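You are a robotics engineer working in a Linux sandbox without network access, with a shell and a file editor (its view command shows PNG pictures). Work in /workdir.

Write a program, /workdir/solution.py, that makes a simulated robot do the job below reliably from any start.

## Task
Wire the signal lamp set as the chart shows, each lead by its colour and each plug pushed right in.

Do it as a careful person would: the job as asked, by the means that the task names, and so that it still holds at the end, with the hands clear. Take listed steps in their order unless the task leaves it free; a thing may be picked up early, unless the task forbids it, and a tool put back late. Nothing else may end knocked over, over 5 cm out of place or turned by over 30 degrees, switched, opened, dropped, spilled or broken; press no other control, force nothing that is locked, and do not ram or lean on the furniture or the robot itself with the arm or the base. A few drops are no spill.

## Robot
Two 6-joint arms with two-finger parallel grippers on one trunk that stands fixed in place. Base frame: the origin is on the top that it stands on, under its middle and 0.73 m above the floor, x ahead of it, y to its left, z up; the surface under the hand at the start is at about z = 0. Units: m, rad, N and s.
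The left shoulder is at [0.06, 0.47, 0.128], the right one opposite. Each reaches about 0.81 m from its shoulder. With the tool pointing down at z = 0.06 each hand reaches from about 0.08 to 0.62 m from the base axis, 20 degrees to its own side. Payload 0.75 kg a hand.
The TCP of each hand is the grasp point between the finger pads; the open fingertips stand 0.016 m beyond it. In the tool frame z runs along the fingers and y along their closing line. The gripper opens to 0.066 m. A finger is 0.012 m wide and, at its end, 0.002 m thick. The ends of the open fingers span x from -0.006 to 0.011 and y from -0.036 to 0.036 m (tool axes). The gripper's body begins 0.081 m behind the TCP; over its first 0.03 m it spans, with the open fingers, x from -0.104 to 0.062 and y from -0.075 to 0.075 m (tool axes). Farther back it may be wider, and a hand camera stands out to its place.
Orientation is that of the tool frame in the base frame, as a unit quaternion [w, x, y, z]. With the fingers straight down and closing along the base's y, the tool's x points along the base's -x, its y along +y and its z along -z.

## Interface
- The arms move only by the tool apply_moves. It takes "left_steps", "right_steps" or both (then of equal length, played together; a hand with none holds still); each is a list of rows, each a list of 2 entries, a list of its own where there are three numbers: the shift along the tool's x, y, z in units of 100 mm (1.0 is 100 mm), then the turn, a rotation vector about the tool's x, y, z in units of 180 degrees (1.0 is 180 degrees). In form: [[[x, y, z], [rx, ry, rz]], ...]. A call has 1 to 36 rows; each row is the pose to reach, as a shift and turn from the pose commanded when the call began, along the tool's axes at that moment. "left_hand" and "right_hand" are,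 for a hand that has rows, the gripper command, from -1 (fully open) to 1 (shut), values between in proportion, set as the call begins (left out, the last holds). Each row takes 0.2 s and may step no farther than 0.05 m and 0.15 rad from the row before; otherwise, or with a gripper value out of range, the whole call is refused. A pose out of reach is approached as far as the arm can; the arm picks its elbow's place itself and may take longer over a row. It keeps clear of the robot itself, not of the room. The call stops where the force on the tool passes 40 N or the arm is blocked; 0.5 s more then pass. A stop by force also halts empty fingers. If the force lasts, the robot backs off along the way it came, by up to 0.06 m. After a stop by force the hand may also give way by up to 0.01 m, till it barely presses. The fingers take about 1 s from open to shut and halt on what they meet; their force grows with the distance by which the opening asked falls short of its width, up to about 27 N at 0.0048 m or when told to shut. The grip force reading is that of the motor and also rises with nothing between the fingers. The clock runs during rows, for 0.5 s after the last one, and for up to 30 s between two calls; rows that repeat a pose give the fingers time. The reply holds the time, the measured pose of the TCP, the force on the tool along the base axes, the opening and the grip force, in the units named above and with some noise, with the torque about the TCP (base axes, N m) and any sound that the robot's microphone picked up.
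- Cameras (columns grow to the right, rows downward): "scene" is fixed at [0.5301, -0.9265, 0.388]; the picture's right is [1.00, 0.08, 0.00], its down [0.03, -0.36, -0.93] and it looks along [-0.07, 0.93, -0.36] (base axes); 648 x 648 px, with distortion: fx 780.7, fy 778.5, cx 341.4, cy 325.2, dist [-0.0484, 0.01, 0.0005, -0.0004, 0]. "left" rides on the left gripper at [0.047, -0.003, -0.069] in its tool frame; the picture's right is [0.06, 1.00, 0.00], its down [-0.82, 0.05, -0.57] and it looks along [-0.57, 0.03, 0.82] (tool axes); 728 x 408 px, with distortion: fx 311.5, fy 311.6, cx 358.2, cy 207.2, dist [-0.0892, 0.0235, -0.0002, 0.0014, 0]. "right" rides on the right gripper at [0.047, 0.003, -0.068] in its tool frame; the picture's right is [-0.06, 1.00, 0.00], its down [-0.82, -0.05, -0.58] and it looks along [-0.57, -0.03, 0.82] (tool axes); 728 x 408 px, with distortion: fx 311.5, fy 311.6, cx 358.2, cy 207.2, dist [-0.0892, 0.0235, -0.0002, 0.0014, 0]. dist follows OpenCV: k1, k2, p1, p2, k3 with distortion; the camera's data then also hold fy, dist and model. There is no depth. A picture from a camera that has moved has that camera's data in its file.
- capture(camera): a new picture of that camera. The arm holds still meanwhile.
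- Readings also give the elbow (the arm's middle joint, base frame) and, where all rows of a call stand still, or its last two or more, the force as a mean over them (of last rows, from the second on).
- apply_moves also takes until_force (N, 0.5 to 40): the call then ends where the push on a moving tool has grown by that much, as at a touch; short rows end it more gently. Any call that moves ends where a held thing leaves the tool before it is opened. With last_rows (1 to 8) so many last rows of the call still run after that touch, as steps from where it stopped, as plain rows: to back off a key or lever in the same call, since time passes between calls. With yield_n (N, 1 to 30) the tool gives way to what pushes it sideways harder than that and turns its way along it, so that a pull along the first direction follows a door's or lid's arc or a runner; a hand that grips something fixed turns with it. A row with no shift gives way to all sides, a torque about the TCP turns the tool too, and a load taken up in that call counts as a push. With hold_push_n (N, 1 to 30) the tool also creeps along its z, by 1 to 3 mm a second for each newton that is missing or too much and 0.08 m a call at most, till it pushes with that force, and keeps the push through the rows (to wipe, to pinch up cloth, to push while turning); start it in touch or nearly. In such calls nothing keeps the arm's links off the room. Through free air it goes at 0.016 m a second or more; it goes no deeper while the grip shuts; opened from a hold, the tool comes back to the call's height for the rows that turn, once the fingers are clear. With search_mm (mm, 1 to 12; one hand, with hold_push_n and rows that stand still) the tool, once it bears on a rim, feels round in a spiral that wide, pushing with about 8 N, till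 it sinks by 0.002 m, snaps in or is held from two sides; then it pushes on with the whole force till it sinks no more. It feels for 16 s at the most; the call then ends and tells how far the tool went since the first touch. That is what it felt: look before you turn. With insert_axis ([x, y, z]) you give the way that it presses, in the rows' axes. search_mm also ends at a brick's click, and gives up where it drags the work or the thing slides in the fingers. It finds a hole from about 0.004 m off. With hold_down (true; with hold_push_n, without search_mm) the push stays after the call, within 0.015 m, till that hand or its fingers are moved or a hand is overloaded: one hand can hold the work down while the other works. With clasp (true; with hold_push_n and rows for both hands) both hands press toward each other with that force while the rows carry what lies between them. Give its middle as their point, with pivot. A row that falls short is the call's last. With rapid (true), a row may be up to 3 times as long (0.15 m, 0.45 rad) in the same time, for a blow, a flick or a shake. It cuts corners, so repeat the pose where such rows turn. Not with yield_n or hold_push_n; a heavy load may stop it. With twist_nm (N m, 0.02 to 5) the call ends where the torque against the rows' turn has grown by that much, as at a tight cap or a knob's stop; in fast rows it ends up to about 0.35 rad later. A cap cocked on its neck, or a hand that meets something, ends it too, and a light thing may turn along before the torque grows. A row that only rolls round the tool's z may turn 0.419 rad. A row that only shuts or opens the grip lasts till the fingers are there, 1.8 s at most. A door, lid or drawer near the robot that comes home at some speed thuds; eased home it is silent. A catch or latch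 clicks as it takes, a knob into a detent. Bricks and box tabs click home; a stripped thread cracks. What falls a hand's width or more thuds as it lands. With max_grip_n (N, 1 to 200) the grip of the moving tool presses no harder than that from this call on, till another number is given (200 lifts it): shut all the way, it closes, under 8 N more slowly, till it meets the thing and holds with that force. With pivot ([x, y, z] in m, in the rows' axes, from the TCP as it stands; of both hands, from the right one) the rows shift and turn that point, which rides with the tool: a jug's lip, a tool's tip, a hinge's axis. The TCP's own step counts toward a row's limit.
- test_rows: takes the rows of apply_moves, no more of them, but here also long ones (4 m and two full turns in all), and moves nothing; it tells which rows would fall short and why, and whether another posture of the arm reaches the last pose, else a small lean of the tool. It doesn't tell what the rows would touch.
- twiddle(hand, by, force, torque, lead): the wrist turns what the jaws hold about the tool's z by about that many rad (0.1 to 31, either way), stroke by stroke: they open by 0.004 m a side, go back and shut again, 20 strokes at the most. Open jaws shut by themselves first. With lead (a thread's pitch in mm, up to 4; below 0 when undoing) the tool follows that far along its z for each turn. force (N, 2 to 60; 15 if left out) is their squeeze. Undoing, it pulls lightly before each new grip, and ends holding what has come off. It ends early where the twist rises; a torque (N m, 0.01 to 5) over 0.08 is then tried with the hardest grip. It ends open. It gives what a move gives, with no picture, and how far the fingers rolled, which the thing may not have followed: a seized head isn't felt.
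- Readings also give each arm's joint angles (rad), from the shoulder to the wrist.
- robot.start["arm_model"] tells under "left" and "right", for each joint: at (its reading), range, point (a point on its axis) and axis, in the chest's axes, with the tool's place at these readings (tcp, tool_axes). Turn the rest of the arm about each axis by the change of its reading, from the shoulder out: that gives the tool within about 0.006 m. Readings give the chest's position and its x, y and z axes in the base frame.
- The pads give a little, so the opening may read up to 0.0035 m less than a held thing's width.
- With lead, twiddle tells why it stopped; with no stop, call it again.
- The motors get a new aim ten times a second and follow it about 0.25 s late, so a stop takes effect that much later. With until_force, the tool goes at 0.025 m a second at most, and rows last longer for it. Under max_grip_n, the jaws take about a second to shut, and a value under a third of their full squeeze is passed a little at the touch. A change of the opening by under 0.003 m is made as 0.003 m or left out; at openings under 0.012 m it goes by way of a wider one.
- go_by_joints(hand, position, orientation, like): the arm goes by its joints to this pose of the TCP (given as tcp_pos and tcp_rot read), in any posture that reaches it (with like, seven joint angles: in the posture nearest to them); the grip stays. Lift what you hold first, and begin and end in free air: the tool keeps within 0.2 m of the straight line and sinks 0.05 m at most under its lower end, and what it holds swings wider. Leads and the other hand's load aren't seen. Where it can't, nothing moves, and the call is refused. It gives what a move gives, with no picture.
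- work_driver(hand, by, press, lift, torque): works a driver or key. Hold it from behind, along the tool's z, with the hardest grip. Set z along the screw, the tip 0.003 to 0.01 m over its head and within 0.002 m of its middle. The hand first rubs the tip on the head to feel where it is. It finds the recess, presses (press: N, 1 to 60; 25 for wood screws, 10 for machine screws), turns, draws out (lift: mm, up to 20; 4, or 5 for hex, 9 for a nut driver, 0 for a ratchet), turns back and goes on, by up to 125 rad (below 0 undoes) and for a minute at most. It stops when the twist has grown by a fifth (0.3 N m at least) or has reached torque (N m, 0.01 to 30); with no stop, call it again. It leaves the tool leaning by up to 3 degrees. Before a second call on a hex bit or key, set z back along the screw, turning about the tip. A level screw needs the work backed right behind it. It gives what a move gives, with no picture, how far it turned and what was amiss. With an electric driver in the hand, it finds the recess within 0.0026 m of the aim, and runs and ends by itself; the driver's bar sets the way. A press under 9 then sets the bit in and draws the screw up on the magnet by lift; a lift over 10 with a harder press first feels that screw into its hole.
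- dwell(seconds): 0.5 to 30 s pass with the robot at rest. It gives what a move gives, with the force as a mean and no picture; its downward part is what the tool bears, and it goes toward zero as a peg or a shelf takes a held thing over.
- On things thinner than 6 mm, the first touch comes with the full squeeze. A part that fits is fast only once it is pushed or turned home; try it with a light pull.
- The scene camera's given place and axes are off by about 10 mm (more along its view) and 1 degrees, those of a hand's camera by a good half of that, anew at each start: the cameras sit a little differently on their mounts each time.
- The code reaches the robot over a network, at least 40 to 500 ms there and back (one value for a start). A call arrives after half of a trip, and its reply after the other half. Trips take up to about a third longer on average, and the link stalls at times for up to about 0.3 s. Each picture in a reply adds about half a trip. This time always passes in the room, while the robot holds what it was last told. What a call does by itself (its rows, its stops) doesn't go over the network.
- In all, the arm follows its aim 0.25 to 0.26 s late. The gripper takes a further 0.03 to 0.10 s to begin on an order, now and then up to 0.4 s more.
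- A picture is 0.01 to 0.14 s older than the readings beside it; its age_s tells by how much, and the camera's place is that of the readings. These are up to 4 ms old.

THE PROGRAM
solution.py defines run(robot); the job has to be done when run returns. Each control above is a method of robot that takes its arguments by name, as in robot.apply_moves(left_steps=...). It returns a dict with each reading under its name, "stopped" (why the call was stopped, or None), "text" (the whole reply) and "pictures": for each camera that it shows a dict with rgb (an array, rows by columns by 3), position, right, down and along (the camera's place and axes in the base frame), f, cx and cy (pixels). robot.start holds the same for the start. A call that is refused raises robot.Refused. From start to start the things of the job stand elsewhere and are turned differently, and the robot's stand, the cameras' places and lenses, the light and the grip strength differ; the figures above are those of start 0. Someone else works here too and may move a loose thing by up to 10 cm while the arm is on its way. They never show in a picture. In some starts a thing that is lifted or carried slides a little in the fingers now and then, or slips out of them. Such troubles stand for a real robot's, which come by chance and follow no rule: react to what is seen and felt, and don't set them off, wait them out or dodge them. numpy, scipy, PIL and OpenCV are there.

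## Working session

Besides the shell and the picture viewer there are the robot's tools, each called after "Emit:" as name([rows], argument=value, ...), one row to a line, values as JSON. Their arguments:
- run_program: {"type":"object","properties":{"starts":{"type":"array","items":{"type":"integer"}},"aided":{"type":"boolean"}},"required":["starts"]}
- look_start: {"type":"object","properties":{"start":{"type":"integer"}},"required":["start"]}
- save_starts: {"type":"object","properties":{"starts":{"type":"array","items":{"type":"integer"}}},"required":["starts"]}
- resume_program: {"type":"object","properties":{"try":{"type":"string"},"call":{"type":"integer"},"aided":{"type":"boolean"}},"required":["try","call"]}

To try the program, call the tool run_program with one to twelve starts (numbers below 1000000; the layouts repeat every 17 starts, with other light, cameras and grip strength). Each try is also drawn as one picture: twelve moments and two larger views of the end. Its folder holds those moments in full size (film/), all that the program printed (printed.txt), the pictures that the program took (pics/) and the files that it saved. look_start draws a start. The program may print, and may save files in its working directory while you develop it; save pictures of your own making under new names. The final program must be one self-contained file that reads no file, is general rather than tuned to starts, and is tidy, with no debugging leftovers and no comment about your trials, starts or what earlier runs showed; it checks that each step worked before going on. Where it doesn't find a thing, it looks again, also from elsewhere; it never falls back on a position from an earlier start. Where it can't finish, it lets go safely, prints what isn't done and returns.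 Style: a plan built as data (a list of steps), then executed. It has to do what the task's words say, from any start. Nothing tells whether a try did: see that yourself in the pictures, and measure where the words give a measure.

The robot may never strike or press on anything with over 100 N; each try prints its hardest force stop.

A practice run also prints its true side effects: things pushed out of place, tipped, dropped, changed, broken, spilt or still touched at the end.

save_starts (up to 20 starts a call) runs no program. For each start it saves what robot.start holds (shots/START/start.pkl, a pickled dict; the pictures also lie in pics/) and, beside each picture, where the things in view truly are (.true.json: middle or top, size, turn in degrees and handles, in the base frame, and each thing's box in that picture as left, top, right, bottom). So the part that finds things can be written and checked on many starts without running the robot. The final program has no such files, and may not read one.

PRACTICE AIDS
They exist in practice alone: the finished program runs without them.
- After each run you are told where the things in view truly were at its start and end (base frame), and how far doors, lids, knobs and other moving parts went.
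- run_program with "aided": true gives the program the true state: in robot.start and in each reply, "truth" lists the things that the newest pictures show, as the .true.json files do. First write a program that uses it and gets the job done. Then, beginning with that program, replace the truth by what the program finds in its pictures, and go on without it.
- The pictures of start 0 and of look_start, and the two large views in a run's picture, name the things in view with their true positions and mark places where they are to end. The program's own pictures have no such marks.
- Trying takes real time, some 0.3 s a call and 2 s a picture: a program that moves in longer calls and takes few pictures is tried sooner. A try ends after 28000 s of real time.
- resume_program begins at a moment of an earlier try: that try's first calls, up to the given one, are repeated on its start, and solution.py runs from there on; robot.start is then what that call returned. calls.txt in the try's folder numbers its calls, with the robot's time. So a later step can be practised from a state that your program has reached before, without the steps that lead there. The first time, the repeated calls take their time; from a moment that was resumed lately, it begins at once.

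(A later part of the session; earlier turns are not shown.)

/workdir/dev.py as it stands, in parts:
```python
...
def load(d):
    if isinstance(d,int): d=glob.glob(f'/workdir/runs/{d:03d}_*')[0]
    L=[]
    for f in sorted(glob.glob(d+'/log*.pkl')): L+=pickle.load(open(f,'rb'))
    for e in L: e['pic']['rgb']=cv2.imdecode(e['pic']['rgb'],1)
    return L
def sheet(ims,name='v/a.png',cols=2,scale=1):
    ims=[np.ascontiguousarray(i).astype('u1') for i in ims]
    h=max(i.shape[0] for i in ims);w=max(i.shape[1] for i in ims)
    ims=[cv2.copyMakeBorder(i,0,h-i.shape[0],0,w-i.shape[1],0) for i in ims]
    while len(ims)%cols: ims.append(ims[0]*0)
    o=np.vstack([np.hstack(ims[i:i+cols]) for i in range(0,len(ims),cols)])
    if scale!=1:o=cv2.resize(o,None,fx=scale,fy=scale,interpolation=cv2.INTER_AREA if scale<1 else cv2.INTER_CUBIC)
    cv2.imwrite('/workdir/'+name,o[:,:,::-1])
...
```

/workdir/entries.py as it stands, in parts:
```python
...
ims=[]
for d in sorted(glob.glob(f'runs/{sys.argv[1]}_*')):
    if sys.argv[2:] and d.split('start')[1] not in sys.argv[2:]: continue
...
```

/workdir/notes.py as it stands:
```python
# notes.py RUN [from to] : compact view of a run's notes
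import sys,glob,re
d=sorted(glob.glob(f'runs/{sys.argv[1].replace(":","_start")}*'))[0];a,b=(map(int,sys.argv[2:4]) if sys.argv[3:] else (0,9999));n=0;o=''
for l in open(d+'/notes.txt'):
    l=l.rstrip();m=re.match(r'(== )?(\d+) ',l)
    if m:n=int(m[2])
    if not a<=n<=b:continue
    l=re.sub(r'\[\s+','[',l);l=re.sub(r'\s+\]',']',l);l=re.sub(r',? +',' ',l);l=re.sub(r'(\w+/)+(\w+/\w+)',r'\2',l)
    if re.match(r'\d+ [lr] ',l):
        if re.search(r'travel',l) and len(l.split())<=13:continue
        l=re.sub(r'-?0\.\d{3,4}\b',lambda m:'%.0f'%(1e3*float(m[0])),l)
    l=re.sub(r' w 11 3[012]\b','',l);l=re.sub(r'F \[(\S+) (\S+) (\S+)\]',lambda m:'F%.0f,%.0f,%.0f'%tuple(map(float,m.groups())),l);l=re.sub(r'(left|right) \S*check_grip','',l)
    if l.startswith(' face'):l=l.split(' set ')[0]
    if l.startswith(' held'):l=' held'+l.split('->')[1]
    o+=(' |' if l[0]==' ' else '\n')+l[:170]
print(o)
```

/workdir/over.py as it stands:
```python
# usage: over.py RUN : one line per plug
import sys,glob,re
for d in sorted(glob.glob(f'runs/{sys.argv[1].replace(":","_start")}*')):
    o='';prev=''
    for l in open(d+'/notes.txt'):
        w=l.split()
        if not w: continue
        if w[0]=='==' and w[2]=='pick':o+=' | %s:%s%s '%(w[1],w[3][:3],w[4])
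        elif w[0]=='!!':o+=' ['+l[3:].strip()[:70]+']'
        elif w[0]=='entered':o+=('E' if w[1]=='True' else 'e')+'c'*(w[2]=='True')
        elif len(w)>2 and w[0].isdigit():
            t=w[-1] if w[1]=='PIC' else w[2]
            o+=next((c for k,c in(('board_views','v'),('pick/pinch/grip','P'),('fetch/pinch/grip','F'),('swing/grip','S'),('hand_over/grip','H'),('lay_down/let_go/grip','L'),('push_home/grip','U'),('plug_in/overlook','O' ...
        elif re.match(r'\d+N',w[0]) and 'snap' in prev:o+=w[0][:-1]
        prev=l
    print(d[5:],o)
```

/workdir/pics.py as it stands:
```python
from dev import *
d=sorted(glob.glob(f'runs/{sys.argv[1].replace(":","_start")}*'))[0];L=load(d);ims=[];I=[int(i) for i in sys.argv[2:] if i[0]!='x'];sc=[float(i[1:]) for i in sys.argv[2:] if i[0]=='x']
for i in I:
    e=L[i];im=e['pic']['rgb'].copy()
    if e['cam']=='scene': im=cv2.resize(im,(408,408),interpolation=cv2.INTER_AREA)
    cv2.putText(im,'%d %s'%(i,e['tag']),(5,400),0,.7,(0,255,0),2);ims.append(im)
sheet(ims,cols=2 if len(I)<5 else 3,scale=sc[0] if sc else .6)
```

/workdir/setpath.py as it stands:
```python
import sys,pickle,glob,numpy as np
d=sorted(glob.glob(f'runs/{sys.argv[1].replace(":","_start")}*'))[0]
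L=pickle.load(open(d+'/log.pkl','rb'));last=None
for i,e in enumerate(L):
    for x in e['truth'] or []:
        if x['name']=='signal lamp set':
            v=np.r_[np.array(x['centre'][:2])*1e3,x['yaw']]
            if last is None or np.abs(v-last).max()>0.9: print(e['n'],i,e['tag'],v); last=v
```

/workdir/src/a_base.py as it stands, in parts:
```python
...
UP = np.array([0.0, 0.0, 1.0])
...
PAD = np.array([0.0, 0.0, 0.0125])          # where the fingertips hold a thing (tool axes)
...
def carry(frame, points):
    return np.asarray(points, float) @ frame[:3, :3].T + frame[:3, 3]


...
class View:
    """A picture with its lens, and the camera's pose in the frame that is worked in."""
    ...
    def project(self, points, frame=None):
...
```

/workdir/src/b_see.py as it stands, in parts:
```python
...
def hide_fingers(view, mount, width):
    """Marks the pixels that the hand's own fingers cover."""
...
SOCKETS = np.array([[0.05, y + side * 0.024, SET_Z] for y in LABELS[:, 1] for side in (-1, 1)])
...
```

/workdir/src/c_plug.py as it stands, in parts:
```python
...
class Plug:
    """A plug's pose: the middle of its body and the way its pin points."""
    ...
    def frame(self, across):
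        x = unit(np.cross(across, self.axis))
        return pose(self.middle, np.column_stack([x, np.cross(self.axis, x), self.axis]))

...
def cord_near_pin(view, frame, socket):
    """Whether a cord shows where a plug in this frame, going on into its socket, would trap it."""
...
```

Emit:
run_program(starts=[0,1,7,8,9,10,11,13], aided=true)

```text
start 0: the program ran to its end; ended at 1120 s after 520 calls; force stops 0; side effects: none; picture: runs/026_start0/film.png
truly, at the start (base frame, m): red lead middle [0.368, -0.309, 0.012]; red plug middle [0.477, -0.355, 0.015], turned 81.0 degrees; red plug middle [0.486, -0.3, 0.015], turned 81.0 degrees; yellow lead middle [0.492, 0.319, 0.012]; yellow plug middle [0.601, 0.273, 0.015], turned 81.0 degrees; yellow plug middle [0.61, 0.328, 0.015], turned 81.0 degrees; blue lead middle [0.375, -0.421, 0.012]; blue plug middle [0.484, -0.468, 0.015], turned 81.0 degrees; blue plug middle [0.493, -0.413, 0.015], turned 81.0 degrees; black lead middle [0.449, 0.215, 0.012]; black plug middle [0.558, 0.169, 0.015], turned 81.0 degrees; black plug middle [0.567, 0.224, 0.015], turned 81.0 degrees; wiring chart middle [0.16, -0.029, 0.133], turned 81.0 degrees; signal lamp set middle [0.403, -0.046, 0.049], turned 81.0 degrees; signal project board middle [0.486, -0.06, 0.005], turned 81.0 degrees
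truly, at the end (base frame, m): red lead middle [0.456, -0.022, 0.065]; red plug middle [0.472, 0.067, 0.049], turned -92.0 degrees; red plug middle [0.448, -0.079, 0.049], turned -18.0 degrees; yellow lead middle [0.488, 0.023, 0.057]; yellow plug middle [0.456, -0.029, 0.049], turned -141.0 degrees; yellow plug middle [0.479, 0.115, 0.049], turned -86.0 degrees; blue lead middle [0.434, -0.078, 0.082]; blue plug middle [0.463, 0.018, 0.049], turned 157.0 degrees; blue plug middle [0.424, -0.223, 0.05], turned -38.0 degrees; black lead middle [0.396, -0.18, 0.093]; black plug middle [0.44, -0.126, 0.049], turned 133.0 degrees; black plug middle [0.432, -0.175, 0.049], turned -69.0 degrees; signal lamp set middle [0.402, -0.046, 0.049], turned 81.0 degrees; signal project board middle [0.486, -0.06, 0.005], turned 81.0 degrees
184 Trying to put the black plug into LAMP OUT: the black plug is not where it was seen
211 Trying to put the black plug into LAMP OUT: the black plug is not where it was seen
home {0, 1, 2, 3, 4, 5, 6, 7} filled 8 pics 122

start 1: the program ran to its end; ended at 1045 s after 448 calls; force stops 0; side effects: none; picture: runs/026_start1/film.png
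truly, at the start (base frame, m): red lead middle [0.382, -0.283, 0.012]; red plug middle [0.493, -0.322, 0.015], turned 84.0 degrees; red plug middle [0.499, -0.267, 0.015], turned 84.0 degrees; yellow lead middle [0.468, 0.352, 0.012]; yellow plug middle [0.579, 0.312, 0.015], turned 84.0 degrees; yellow plug middle [0.585, 0.368, 0.015], turned 84.0 degrees; blue lead middle [0.395, -0.395, 0.012]; blue plug middle [0.507, -0.434, 0.015], turned 84.0 degrees; blue plug middle [0.512, -0.379, 0.015], turned 84.0 degrees; black lead middle [0.432, 0.245, 0.012]; black plug middle [0.543, 0.205, 0.015], turned 84.0 degrees; black plug middle [0.549, 0.261, 0.015], turned 84.0 degrees; signal lamp set middle [0.401, -0.018, 0.049], turned 84.0 degrees; wiring chart middle [0.158, -0.084, 0.133], turned 86.0 degrees; signal project board middle [0.485, -0.027, 0.005], turned 84.0 degrees
truly, at the end (base frame, m): red lead middle [0.473, 0.032, 0.055]; red plug middle [0.462, 0.099, 0.049], turned -91.0 degrees; red plug middle [0.447, -0.048, 0.049], turned -28.0 degrees; yellow lead middle [0.469, 0.051, 0.075]; yellow plug middle [0.452, 0.002, 0.049], turned -147.0 degrees; yellow plug middle [0.467, 0.147, 0.049], turned -27.0 degrees; blue lead middle [0.437, -0.062, 0.094]; blue plug middle [0.457, 0.049, 0.049], turned -72.0 degrees; blue plug middle [0.432, -0.193, 0.049], turned -38.0 degrees; black lead middle [0.45, -0.067, 0.069]; black plug middle [0.442, -0.096, 0.049], turned 153.0 degrees; black plug middle [0.437, -0.146, 0.049], turned 152.0 degrees; wiring chart middle [0.158, -0.084, 0.133], turned 86.0 degrees; signal lamp set middle [0.4, -0.018, 0.049], turned 84.0 degrees; signal project board middle [0.485, -0.027, 0.005], turned 84.0 degrees
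home {0, 1, 2, 3, 4, 5, 6, 7} filled 8 pics 95

start 7: the program ran to its end; ended at 863 s after 429 calls; force stops 0; side effects: none; picture: runs/026_start7/film.png
truly, at the start (base frame, m): red lead middle [0.477, -0.214, 0.012]; red plug middle [0.595, -0.222, 0.015], turned 100.0 degrees; red plug middle [0.585, -0.167, 0.015], turned 100.0 degrees; yellow lead middle [0.388, 0.42, 0.012]; yellow plug middle [0.506, 0.412, 0.015], turned 100.0 degrees; yellow plug middle [0.497, 0.467, 0.015], turned 100.0 degrees; blue lead middle [0.52, -0.318, 0.012]; blue plug middle [0.638, -0.326, 0.015], turned 100.0 degrees; blue plug middle [0.628, -0.271, 0.015], turned 100.0 degrees; black lead middle [0.382, 0.307, 0.012]; black plug middle [0.5, 0.299, 0.015], turned 100.0 degrees; black plug middle [0.491, 0.354, 0.015], turned 100.0 degrees; wiring chart middle [0.164, 0.09, 0.133], turned 102.0 degrees; signal lamp set middle [0.423, 0.046, 0.049], turned 100.0 degrees; signal project board middle [0.507, 0.06, 0.005], turned 100.0 degrees
truly, at the end (base frame, m): red lead middle [0.471, 0.074, 0.065]; red plug middle [0.452, 0.175, 0.049], turned 30.0 degrees; red plug middle [0.477, 0.03, 0.049], turned -10.0 degrees; yellow lead middle [0.485, 0.135, 0.063]; yellow plug middle [0.468, 0.079, 0.049], turned -127.0 degrees; yellow plug middle [0.443, 0.223, 0.049], turned -25.0 degrees; blue lead middle [0.485, 0.001, 0.075]; blue plug middle [0.46, 0.126, 0.049], turned -56.0 degrees; blue plug middle [0.501, -0.114, 0.049], turned -24.0 degrees; black lead middle [0.48, 0.017, 0.08]; black plug middle [0.485, -0.018, 0.049], turned 135.0 degrees; black plug middle [0.493, -0.067, 0.049], turned 161.0 degrees; signal lamp set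 middle [0.423, 0.046, 0.049], turned 100.0 degrees; signal project board middle [0.507, 0.06, 0.005], turned 100.0 degrees; wiring chart middle [0.164, 0.09, 0.133], turned 102.0 degrees
home {0, 1, 2, 3, 4, 5, 6, 7} filled 8 pics 93

start 8: the program ran to its end; ended at 1175 s after 556 calls; force stops 1, the hardest at 40 N; side effects: none; picture: runs/026_start8/film.png
truly, at the start (base frame, m): red lead middle [0.375, -0.273, 0.012]; red plug middle [0.481, -0.324, 0.015], turned 78.0 degrees; red plug middle [0.493, -0.269, 0.015], turned 78.0 degrees; yellow lead middle [0.527, 0.349, 0.012]; yellow plug middle [0.634, 0.298, 0.015], turned 78.0 degrees; yellow plug middle [0.645, 0.353, 0.015], turned 78.0 degrees; blue lead middle [0.376, -0.385, 0.012]; blue plug middle [0.483, -0.437, 0.015], turned 78.0 degrees; blue plug middle [0.494, -0.382, 0.015], turned 78.0 degrees; black lead middle [0.48, 0.247, 0.012]; black plug middle [0.586, 0.196, 0.015], turned 78.0 degrees; black plug middle [0.598, 0.25, 0.015], turned 78.0 degrees; signal lamp set middle [0.421, -0.012, 0.049], turned 78.0 degrees; wiring chart middle [0.178, 0.059, 0.133], turned 79.0 degrees; signal project board middle [0.504, -0.029, 0.005], turned 78.0 degrees
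truly, at the end (base frame, m): red lead middle [0.476, 0.002, 0.061]; red plug middle [0.492, 0.101, 0.049], turned 8.0 degrees; red plug middle [0.463, -0.044, 0.049], turned -23.0 degrees; yellow lead middle [0.522, 0.066, 0.057]; yellow plug middle [0.473, 0.005, 0.051], turned -150.0 degrees; yellow plug middle [0.501, 0.148, 0.049], turned -156.0 degrees; blue lead middle [0.445, -0.063, 0.097]; blue plug middle [0.482, 0.052, 0.05], turned -83.0 degrees; blue plug middle [0.434, -0.188, 0.049], turned -41.0 degrees; black lead middle [0.45, -0.059, 0.079]; black plug middle [0.453, -0.092, 0.049], turned 149.0 degrees; black plug middle [0.444, -0.141, 0.049], turned 134.0 degrees
260 Trying to put the yellow plug into BUZZER IN: the left hand was stopped: stopped in row 5 (left hand): the force on the tool passed its limit at 40 N (the readings are from after the stop); the commanded pose is now the measured one
268 Trying to put the yellow plug into BUZZER IN: the left hand was stopped: out of reach
357 Trying to put the yellow plug into BUZZER IN: the plug did not snap home
home {0, 1, 2, 3, 4, 5, 6, 7} filled 8 pics 118

start 9: the program ran to its end; ended at 916 s after 455 calls; force stops 0; side effects: none; picture: runs/026_start9/film.png
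truly, at the start (base frame, m): red lead middle [0.436, -0.248, 0.012]; red plug middle [0.551, -0.276, 0.015], turned 90.0 degrees; red plug middle [0.551, -0.22, 0.015], turned 90.0 degrees; yellow lead middle [0.455, 0.392, 0.012]; yellow plug middle [0.57, 0.364, 0.015], turned 90.0 degrees; yellow plug middle [0.57, 0.42, 0.015], turned 90.0 degrees; blue lead middle [0.461, -0.358, 0.012]; blue plug middle [0.576, -0.386, 0.015], turned 90.0 degrees; blue plug middle [0.576, -0.33, 0.015], turned 90.0 degrees; black lead middle [0.43, 0.282, 0.012]; black plug middle [0.545, 0.254, 0.015], turned 90.0 degrees; black plug middle [0.545, 0.31, 0.015], turned 90.0 degrees; signal lamp set middle [0.427, 0.017, 0.049], turned 90.0 degrees; wiring chart middle [0.168, -0.083, 0.133], turned 91.0 degrees; signal project board middle [0.512, 0.017, 0.005], turned 90.0 degrees
truly, at the end (base frame, m): red lead middle [0.476, 0.04, 0.065]; red plug middle [0.476, 0.14, 0.049], turned -85.0 degrees; red plug middle [0.477, -0.008, 0.049], turned -25.0 degrees; yellow lead middle [0.5, 0.096, 0.061]; yellow plug middle [0.476, 0.042, 0.049], turned -137.0 degrees; yellow plug middle [0.476, 0.188, 0.049], turned -44.0 degrees; blue lead middle [0.48, -0.04, 0.076]; blue plug middle [0.477, 0.09, 0.049], turned -66.0 degrees; blue plug middle [0.477, -0.154, 0.049], turned -28.0 degrees; black lead middle [0.478, -0.02, 0.081]; black plug middle [0.476, -0.056, 0.049], turned 148.0 degrees; black plug middle [0.477, -0.106, 0.05], turned 119.0 degrees; wiring chart middle [0.168, -0.083, 0.133], turned 91.0 degrees; signal lamp set middle [0.427, 0.017, 0.049], turned 90.0 degrees
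home {0, 1, 2, 3, 4, 5, 6, 7} filled 8 pics 91

start 10: the program ran to its end; ended at 1451 s after 694 calls; force stops 0; side effects: none; picture: runs/026_start10/film.png
truly, at the start (base frame, m): red lead middle [0.46, -0.314, 0.012]; red plug middle [0.575, -0.341, 0.015], turned 90.0 degrees; red plug middle [0.575, -0.285, 0.015], turned 90.0 degrees; yellow lead middle [0.476, 0.326, 0.012]; yellow plug middle [0.591, 0.299, 0.015], turned 90.0 degrees; yellow plug middle [0.591, 0.355, 0.015], turned 90.0 degrees; blue lead middle [0.486, -0.424, 0.012]; blue plug middle [0.601, -0.451, 0.015], turned 90.0 degrees; blue plug middle [0.601, -0.395, 0.015], turned 90.0 degrees; black lead middle [0.452, 0.216, 0.012]; black plug middle [0.567, 0.189, 0.015], turned 90.0 degrees; black plug middle [0.567, 0.245, 0.015], turned 90.0 degrees; wiring chart middle [0.179, -0.038, 0.133], turned 87.0 degrees; signal lamp set middle [0.45, -0.049, 0.049], turned 90.0 degrees; signal project board middle [0.535, -0.048, 0.005], turned 90.0 degrees
truly, at the end (base frame, m): red lead middle [0.439, 0.022, 0.076]; red plug middle [0.493, 0.086, 0.049], turned -111.0 degrees; red plug middle [0.499, -0.062, 0.049], turned -22.0 degrees; yellow lead middle [0.493, 0.093, 0.067]; yellow plug middle [0.491, 0.133, 0.051], turned 101.0 degrees; yellow plug middle [0.497, -0.012, 0.049], turned -178.0 degrees; blue lead middle [0.506, -0.113, 0.077]; blue plug middle [0.495, 0.036, 0.049], turned -113.0 degrees; blue plug middle [0.504, -0.208, 0.049], turned -29.0 degrees; black lead middle [0.49, -0.078, 0.083]; black plug middle [0.501, -0.11, 0.049], turned 161.0 degrees; black plug middle [0.503, -0.16, 0.049], turned 99.0 degrees; signal lamp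 set middle [0.448, -0.039, 0.049], turned 92.0 degrees; signal project board middle [0.535, -0.048, 0.005], turned 90.0 degrees
270 270 Trying to put the yellow plug into BUZZER IN: the yellow plug is not where it was seen
281 Trying to put the yellow plug into BUZZER IN: the yellow plug is not where it was seen
339 Trying to put the yellow plug into BUZZER IN: the left hand was stopped: out of reach
home {0, 1, 2, 3, 4, 5, 6, 7} filled 8 pics 152

start 11: the program ran to its end; ended at 878 s after 486 calls; force stops 0; side effects: none; picture: runs/026_start11/film.png
truly, at the start (base frame, m): red lead middle [0.43, -0.221, 0.012]; red plug middle [0.54, -0.262, 0.015], turned 83.0 degrees; red plug middle [0.547, -0.206, 0.015], turned 83.0 degrees; yellow lead middle [0.523, 0.413, 0.012]; yellow plug middle [0.634, 0.372, 0.015], turned 83.0 degrees; yellow plug middle [0.641, 0.427, 0.015], turned 83.0 degrees; blue lead middle [0.441, -0.333, 0.012]; blue plug middle [0.553, -0.374, 0.015], turned 83.0 degrees; blue plug middle [0.559, -0.318, 0.015], turned 83.0 degrees; black lead middle [0.486, 0.306, 0.012]; black plug middle [0.597, 0.265, 0.015], turned 83.0 degrees; black plug middle [0.603, 0.321, 0.015], turned 83.0 degrees; wiring chart middle [0.207, -0.028, 0.133], turned 82.0 degrees; signal lamp set middle [0.452, 0.043, 0.049], turned 83.0 degrees; signal project board middle [0.536, 0.034, 0.005], turned 83.0 degrees
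truly, at the end (base frame, m): red lead middle [0.505, 0.075, 0.061]; red plug middle [0.515, 0.16, 0.049], turned -138.0 degrees; red plug middle [0.498, 0.013, 0.049], turned -28.0 degrees; yellow lead middle [0.526, 0.124, 0.077]; yellow plug middle [0.504, 0.063, 0.049], turned -126.0 degrees; yellow plug middle [0.521, 0.208, 0.049], turned -87.0 degrees; blue lead middle [0.486, -0.012, 0.102]; blue plug middle [0.51, 0.111, 0.05], turned -71.0 degrees; blue plug middle [0.481, -0.132, 0.049], turned -34.0 degrees; black lead middle [0.484, -0.004, 0.079]; black plug middle [0.493, -0.035, 0.049], turned 157.0 degrees; black plug middle [0.487, -0.084, 0.049], turned 100.0 degrees; signal lamp set middle [0.452, 0.043, 0.049], turned 83.0 degrees
home {0, 1, 2, 3, 4, 5, 6, 7} filled 8 pics 100

start 13: the program ran to its end; ended at 850 s after 458 calls; force stops 0; side effects: none; picture: runs/026_start13/film.png
truly, at the start (base frame, m): red lead middle [0.474, -0.243, 0.012]; red plug middle [0.59, -0.261, 0.015], turned 95.0 degrees; red plug middle [0.586, -0.205, 0.015], turned 95.0 degrees; yellow lead middle [0.438, 0.396, 0.012]; yellow plug middle [0.555, 0.378, 0.015], turned 95.0 degrees; yellow plug middle [0.55, 0.434, 0.015], turned 95.0 degrees; blue lead middle [0.508, -0.35, 0.012]; blue plug middle [0.625, -0.368, 0.015], turned 95.0 degrees; blue plug middle [0.62, -0.313, 0.015], turned 95.0 degrees; black lead middle [0.423, 0.285, 0.012]; black plug middle [0.54, 0.267, 0.015], turned 95.0 degrees; black plug middle [0.535, 0.322, 0.015], turned 95.0 degrees; signal lamp set middle [0.442, 0.02, 0.049], turned 95.0 degrees; wiring chart middle [0.173, -0.033, 0.133], turned 98.0 degrees; signal project board middle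 [0.527, 0.028, 0.005], turned 95.0 degrees
truly, at the end (base frame, m): red lead middle [0.486, 0.056, 0.065]; red plug middle [0.481, 0.147, 0.049], turned -79.0 degrees; red plug middle [0.494, 0.0, 0.049], turned -13.0 degrees; yellow lead middle [0.505, 0.092, 0.072]; yellow plug middle [0.49, 0.05, 0.05], turned -134.0 degrees; yellow plug middle [0.477, 0.195, 0.049], turned -27.0 degrees; blue lead middle [0.49, -0.025, 0.103]; blue plug middle [0.485, 0.097, 0.049], turned -59.0 degrees; blue plug middle [0.507, -0.146, 0.049], turned -25.0 degrees; black lead middle [0.487, -0.016, 0.081]; black plug middle [0.498, -0.048, 0.049], turned 153.0 degrees; black plug middle [0.502, -0.098, 0.049], turned 110.0 degrees; signal lamp set middle [0.442, 0.02, 0.049], turned 95.0 degrees
home {0, 1, 2, 3, 4, 5, 6, 7} filled 8 pics 99
```

```bash
cd /workdir && cp -r src snap/src026; python over.py 026; for s in 8 10; do python setpath.py 026:$s; done
```

```text
026_start0  | 22:red3 vPSEcEU17 | 82:red6 vPHE13 | 124:bla2 vPHeE11 | 175:bla1 vvv [the black plug is not where it was seen] | 190:bla1 vvvvvvv [the black plug is not where it was seen] | 216:bla1 vvvvvvvvvvFvPHE13 | 295:yel4 vPSE13 | 337:yel7 vPL | 355:yel7 vPSEU17 | 402:blu0 vPSE13 | 444:blu5 vPSEcecEcU25
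026_start1  | 19:red3 vPSEU20 | 68:red6 vPHEU13 | 117:bla2 vPHE11 | 161:bla1 vvPHEU20 | 214:yel4 vPSEcEU13 | 273:yel7 vPL | 290:yel7 vPSEU13 | 336:blu0 vPSE13 | 377:blu5 vPHEcEcEcU17
026_start10  | 22:red3 vPSE11 | 63:red6 vPHOEU20 | 115:bla2 vPHEU17 | 166:bla1 vPHE13 | 211:yel4 vPSL | 238:yel4 vPSL | 265:yel4 v [the yellow plug is not where it was seen] [the yellow plug is not where it was seen] | 276:yel4 v [the yellow plug is not where it was seen] | 286:yel4 vPSecEc [the left hand was stopped: out of reach] | 343:yel4 L | 347:yel4 vPSL | 374:yel4 vvPSEU13 | 423:yel7 vvvFvvvvFvvvvFvvPL | 500:yel7 vPSOOecEcecEcU25 | 591:blu0 vPSEcE13 | 644:blu5 vPHEU13
026_start11  | 21:red3 vPSSEcEU23 | 92:red6 vPHE13 | 134:bla2 vPHEU17 | 185:bla1 vPHEU17 | 235:yel4 vPSEcEU23 | 295:yel7 vPL | 312:yel7 vPSSEU20 | 369:blu0 vPSEU13 | 416:blu5 vPHEcEcEcU13
026_start13  | 22:red3 vPSSEcE13 | 84:red6 vPHEU17 | 131:bla2 vPHE13 | 175:bla1 vPHEU17 | 225:yel4 vPSEcEcEc13 | 290:yel7 vPSEU20 | 338:blu0 vvPSE13 | 384:blu5 vPHEcecEcU17
026_start7  | 25:red3 vPSSEcE13 | 87:red6 vPHE11 | 129:bla2 vPHE13 | 177:bla1 vvPHEU20 | 230:yel4 vPSEceE13 | 293:yel7 vPSE11 | 332:blu0 vPSEU20 | 380:blu5 vPHEU13
026_start8  | 24:red3 vPSEcEU17 | 85:red6 vPHE11 | 127:bla2 vPHE13 | 170:bla1 vPHE11 | 211:yel4 vPSEcEc [the left hand was stopped: stopped in row 5 (left hand): the force on ] | 264:yel4  [the left hand was stopped: out of reach] | 272:yel4 L | 276:yel4 vPSEcecEcU [the plug did not snap home] | 362:yel4 U27 | 380:yel7 vPL | 398:yel7 vPSEU13 | 444:blu0 vPSEU13 | 490:blu5 vPHEcEcEc13
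026_start9  | 22:red3 vPSEcEU17 | 81:red6 vPHEU20 | 132:bla2 vPHeEU23 | 197:bla1 vPHEU24 | 249:yel4 vPSEcE13 | 301:yel7 vPSSEU20 | 360:blu0 vPSEU13 | 406:blu5 vPHEU17
1 0 init/__init__/__init__ [421. -12.  78.]
182 45 pick/check_grip [420. -11.  78.]
264 63 recover/overlook [419. -10.  79.]
1 0 init/__init__/__init__ [450. -49.  90.]
442 98 pick/choose_plug/seek/scene [452. -39.  91.]
495 112 pick/check_grip [448. -39.  92.]
```

```bash
cd /workdir && python notes.py 026:8 233 276 | cut -c1-150 | grep -v -e shove -e shift; python - <<'E'
from dev import *
L=load('runs/026_start8')
I=[i for i,e in enumerate(L) if e['tag'].endswith(('enter','return_to')) and 230<e['n']<380];print(I)
import os;os.system('python pics.py 026:8 %s x0.6'%' '.join(map(str,I)))
E
```

```text
233 PIC 56  | held 35.9@15 d-0.9 s1.00 | grip False err [-2.8 1.6 4.5] tilt 13/13 z0.07 tip [104.7 352.4 46.7]
== 233 plug_in yellow 4
234 l plug_in/bring 25 [546 -20 95] F3,-2,2 w 11 33
235 l plug_in/enter 10 [474 12 98] F2,-1,-2 w 11 33
236 PIC 57  | held 35.9@15 d-0.9 s1.00 | face 77/17 [0.2 1.1 1.5] | grip True err [-1.2 0.1 0.4] tilt 1/1 z0.082 tip [48.9 37.2 53.9]
237 l plug_in/enter 3 [473 2 97] F-3,6,-0 w 11 33
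238 PIC 58  | held 35.9@15 d-0.9 s1.00 | face 72/18 [-0.2 0.1 0.] | grip True err [-1. 0.4 0.9] tilt 1/1 z0.08 tip [51.9 27.4 52.4]
245 PIC 59 left plug_in/enter | held 36.2@15 d-1.4 s0.84 | face 49/22 [0.2 0.1 0.5] | entered True True
247 l plug_in 15 [452 3 117] F-4,4,-1
248 l plug_in/enter 5 [470 8 100] F-7,6,-1 w 11 33
249 PIC 60  | held 35.9@15 d-1.1 s0.95 | face 80/12 [0. -0.3 -0.4] | grip True err [-1. -0.5 0.2] tilt 2/2 z0.084 tip [45.4 32.3 55.7]
250 l plug_in/enter 3 [473 3 94] F-6,8,-2 w 11 33
251 PIC 61  | held 35.9@15 d-1.1 s0.95 | face 75/11 [-0.2 0. 0.2] | grip True err [-0.8 -0.2 1.] tilt 1/0 z0.076 tip [51.5 29.2 48.5]
258 PIC 62 left plug_in/enter | held 34.3@11 d0.6 s0.89 | face 55/12 [-0.1 0. 0.1] | entered True True
260 l plug_in 17 [469 2 75] F-2,2,-4 w 11 33 stopped in row 5 (left hand): the force on the tool passed its limit at 40 N (the readings are from after
!! the left hand was stopped: stopped in row 5 (left hand): the force on the tool passed its limit at 40 N (the readings are from after the stop); the
261 l recover 5 [465 7 122] F-6,7,-3 w 11 33
262 r recover 3 [414 -425 216] F-1,-0,-0 w 0.02 0
263 l overlook/travel 13 [392 160 245] F5,-5,1 w 11 33
264 PIC 63 left recover/overlook | face 188/2 [-3. 0.3 -0.3]
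== 264 pick yellow 4
== 264 make_upright yellow 4
== 264 plug_in yellow 4
265 l plug_in/bring 26 [541 -22 93] F2,-2,0
266 l plug_in/enter 10 [474 12 104] F3,-2,-1 w 11 33
267 PIC 64  | held 35.2@7 d-0.7 s1.00 | face 63/16 [-0.5 0.9 0.1] | grip True err [-1.8 2. 1.9] tilt 8/6 z0.087 tip [53.1 33.4 60.7]
268 l plug_in/enter 7 [473 9 97] F-4,4,0 w 11 33 left hand out of reach approached as far as the arm can: row 4 (row 4: the arm is stretched; short by
!! the left hand was stopped: out of reach
269 l recover 5 [460 23 122] F9,-10,2 w 11 33
270 r recover 3 [414 -425 216] F-2,0,-1 w 0.02 0
271 l overlook/travel 15 [388 157 245] F5,-6,2 w 11 34
272 PIC 65 left recover/overlook | face 181/2 [0.3 -0.4 0.7]
== 272 pick yellow 4
== 272 make_upright yellow 4
273 l lay_down/travel 33 [565 0.2 63] F-1,0,1 w 11 33
274 l make_upright/lay_down 6 [567 195 44] F2,-0,2 w 11 33
275 l let_go/grip 1 [566 194 43] F-0,-1,2 w 32 0
276 l make_upright/lay_down 5 [566 196 99] F0,-1,-3 w 32 0
== 276 pick yellow 4
[59, 62, 73, 76, 79, 81]
```

View /workdir/v/a.png

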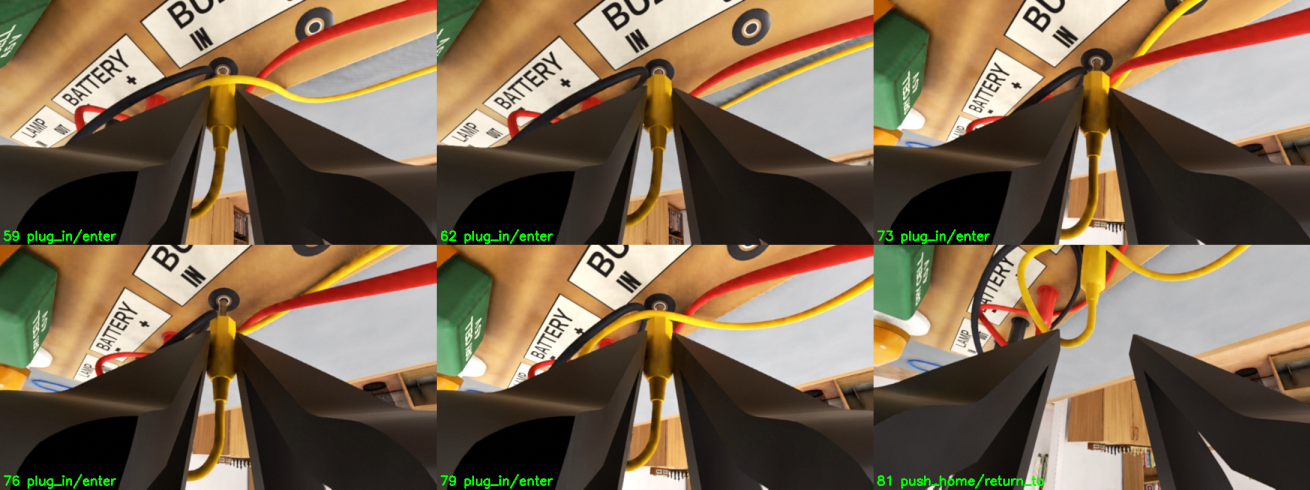

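```bash
cd /workdir && python notes.py 026:8 224 233 | cut -c1-130;python notes.py 026:8 255 260 | cut -c1-130; cat > flagged.py <<'E'
# usage: flagged.py RUN socket : mouth pictures of a socket, a row per start
from dev import *
ims=[];N=int(sys.argv[3]) if sys.argv[3:] else 3
for d in sorted(glob.glob(f'runs/{sys.argv[1]}_*')):
    L=load(d);row=[];any_=False
    for i,e in enumerate(L):
        if e['tag'].endswith('enter'):
            k=np.argmin(np.linalg.norm(carry(e['set'],SOCKETS)-carry(e['tool'],PAD),axis=1));v=View(e['pic'],e['tool']@e['mount']);p=carry(e['set'],SOCKETS[k]);hide_fingers(v,e['mount'],e['width'])
            if str(k) in sys.argv[2]:
                n=cord_near_pin(v,e['tool']@Plug(*e['held']).frame([0,1,0]),p);any_|=bool(n)
                im=cv2.getRectSubPix(e['pic']['rgb'],(280,200),tuple(map(float,v.project(p+.002*UP))));cv2.putText(im,'%s:%d p%d %s'%(d.split('start')[1],k,i,n),(3,195),0,.55,(0,255,0),2);row.append(im)
    if any_: ims+=(row+[np.zeros((9,9,3))]*N)[:N]
sheet(ims,cols=6,scale=.85)
E
python flagged.py 026 5; cp v/a.png v/b.png; python flagged.py 026 4
```

```text
224 PIC 55  | held 39.6@58 d0.1 s1.00 | grip False err [-2.3 2.1 4.3] tilt 91/89 z0.079 tip [168.1 346.7 84.1]
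== 224 make_upright yellow 4
225 l swing/travel 36 [588 311 65] F0,0,2
226 l make_upright/swing 6 [583 310 41] F0,1,4 w 11 33
227 l swing/bear_down 8 [583 310 41] F-3,-1,6 w 11 12
228 l swing/bear_down 6 [587 314 42] F0,-0,7 w 11 12
229 l swing/bear_down 6 [590 317 45] F-2,1,7 w 11 11
230 l swing/bear_down 6 [592 321 47] F-4,4,8 w 12 11
231 l swing/grip 1 [592 321 46] F-3,3,6
232 l make_upright/swing 4 [588 319 81] F-0,1,-3
233 PIC 56  | held 35.9@15 d-0.9 s1.00 | grip False err [-2.8 1.6 4.5] tilt 13/13 z0.07 tip [104.7 352.4 46.7]
== 233 plug_in yellow 4

255 l enter/shove 3 [470 -0 82] F-6,8,1 w 11 33 | 2N [-1.1 0.6 -0.7]
256 l enter/shove 3 [471 -1 79] F-4,6,0 w 11 33 | 2N [-0.6 0.5 -3.4]
257 l enter/shove 3 [471 -1 75] F2,-1,6 w 11 33 | 4N [-0.4 0.2 -7.5]
258 PIC 62 left plug_in/enter | held 34.3@11 d0.6 s0.89 | face 55/12 [-0.1 0. 0.1] | entered True True
259 l plug_in/shift 7 [469 2 75] F14,-17,-8 w 11 33 | off [-2.7 2.9 -19.5]
260 l plug_in 17 [469 2 75] F-2,2,-4 w 11 33 stopped in row 5 (left hand): the force on the tool passed its limit at 40 N (the rea
!! the left hand was stopped: stopped in row 5 (left hand): the force on the tool passed its limit at 40 N (the readings are from 
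```

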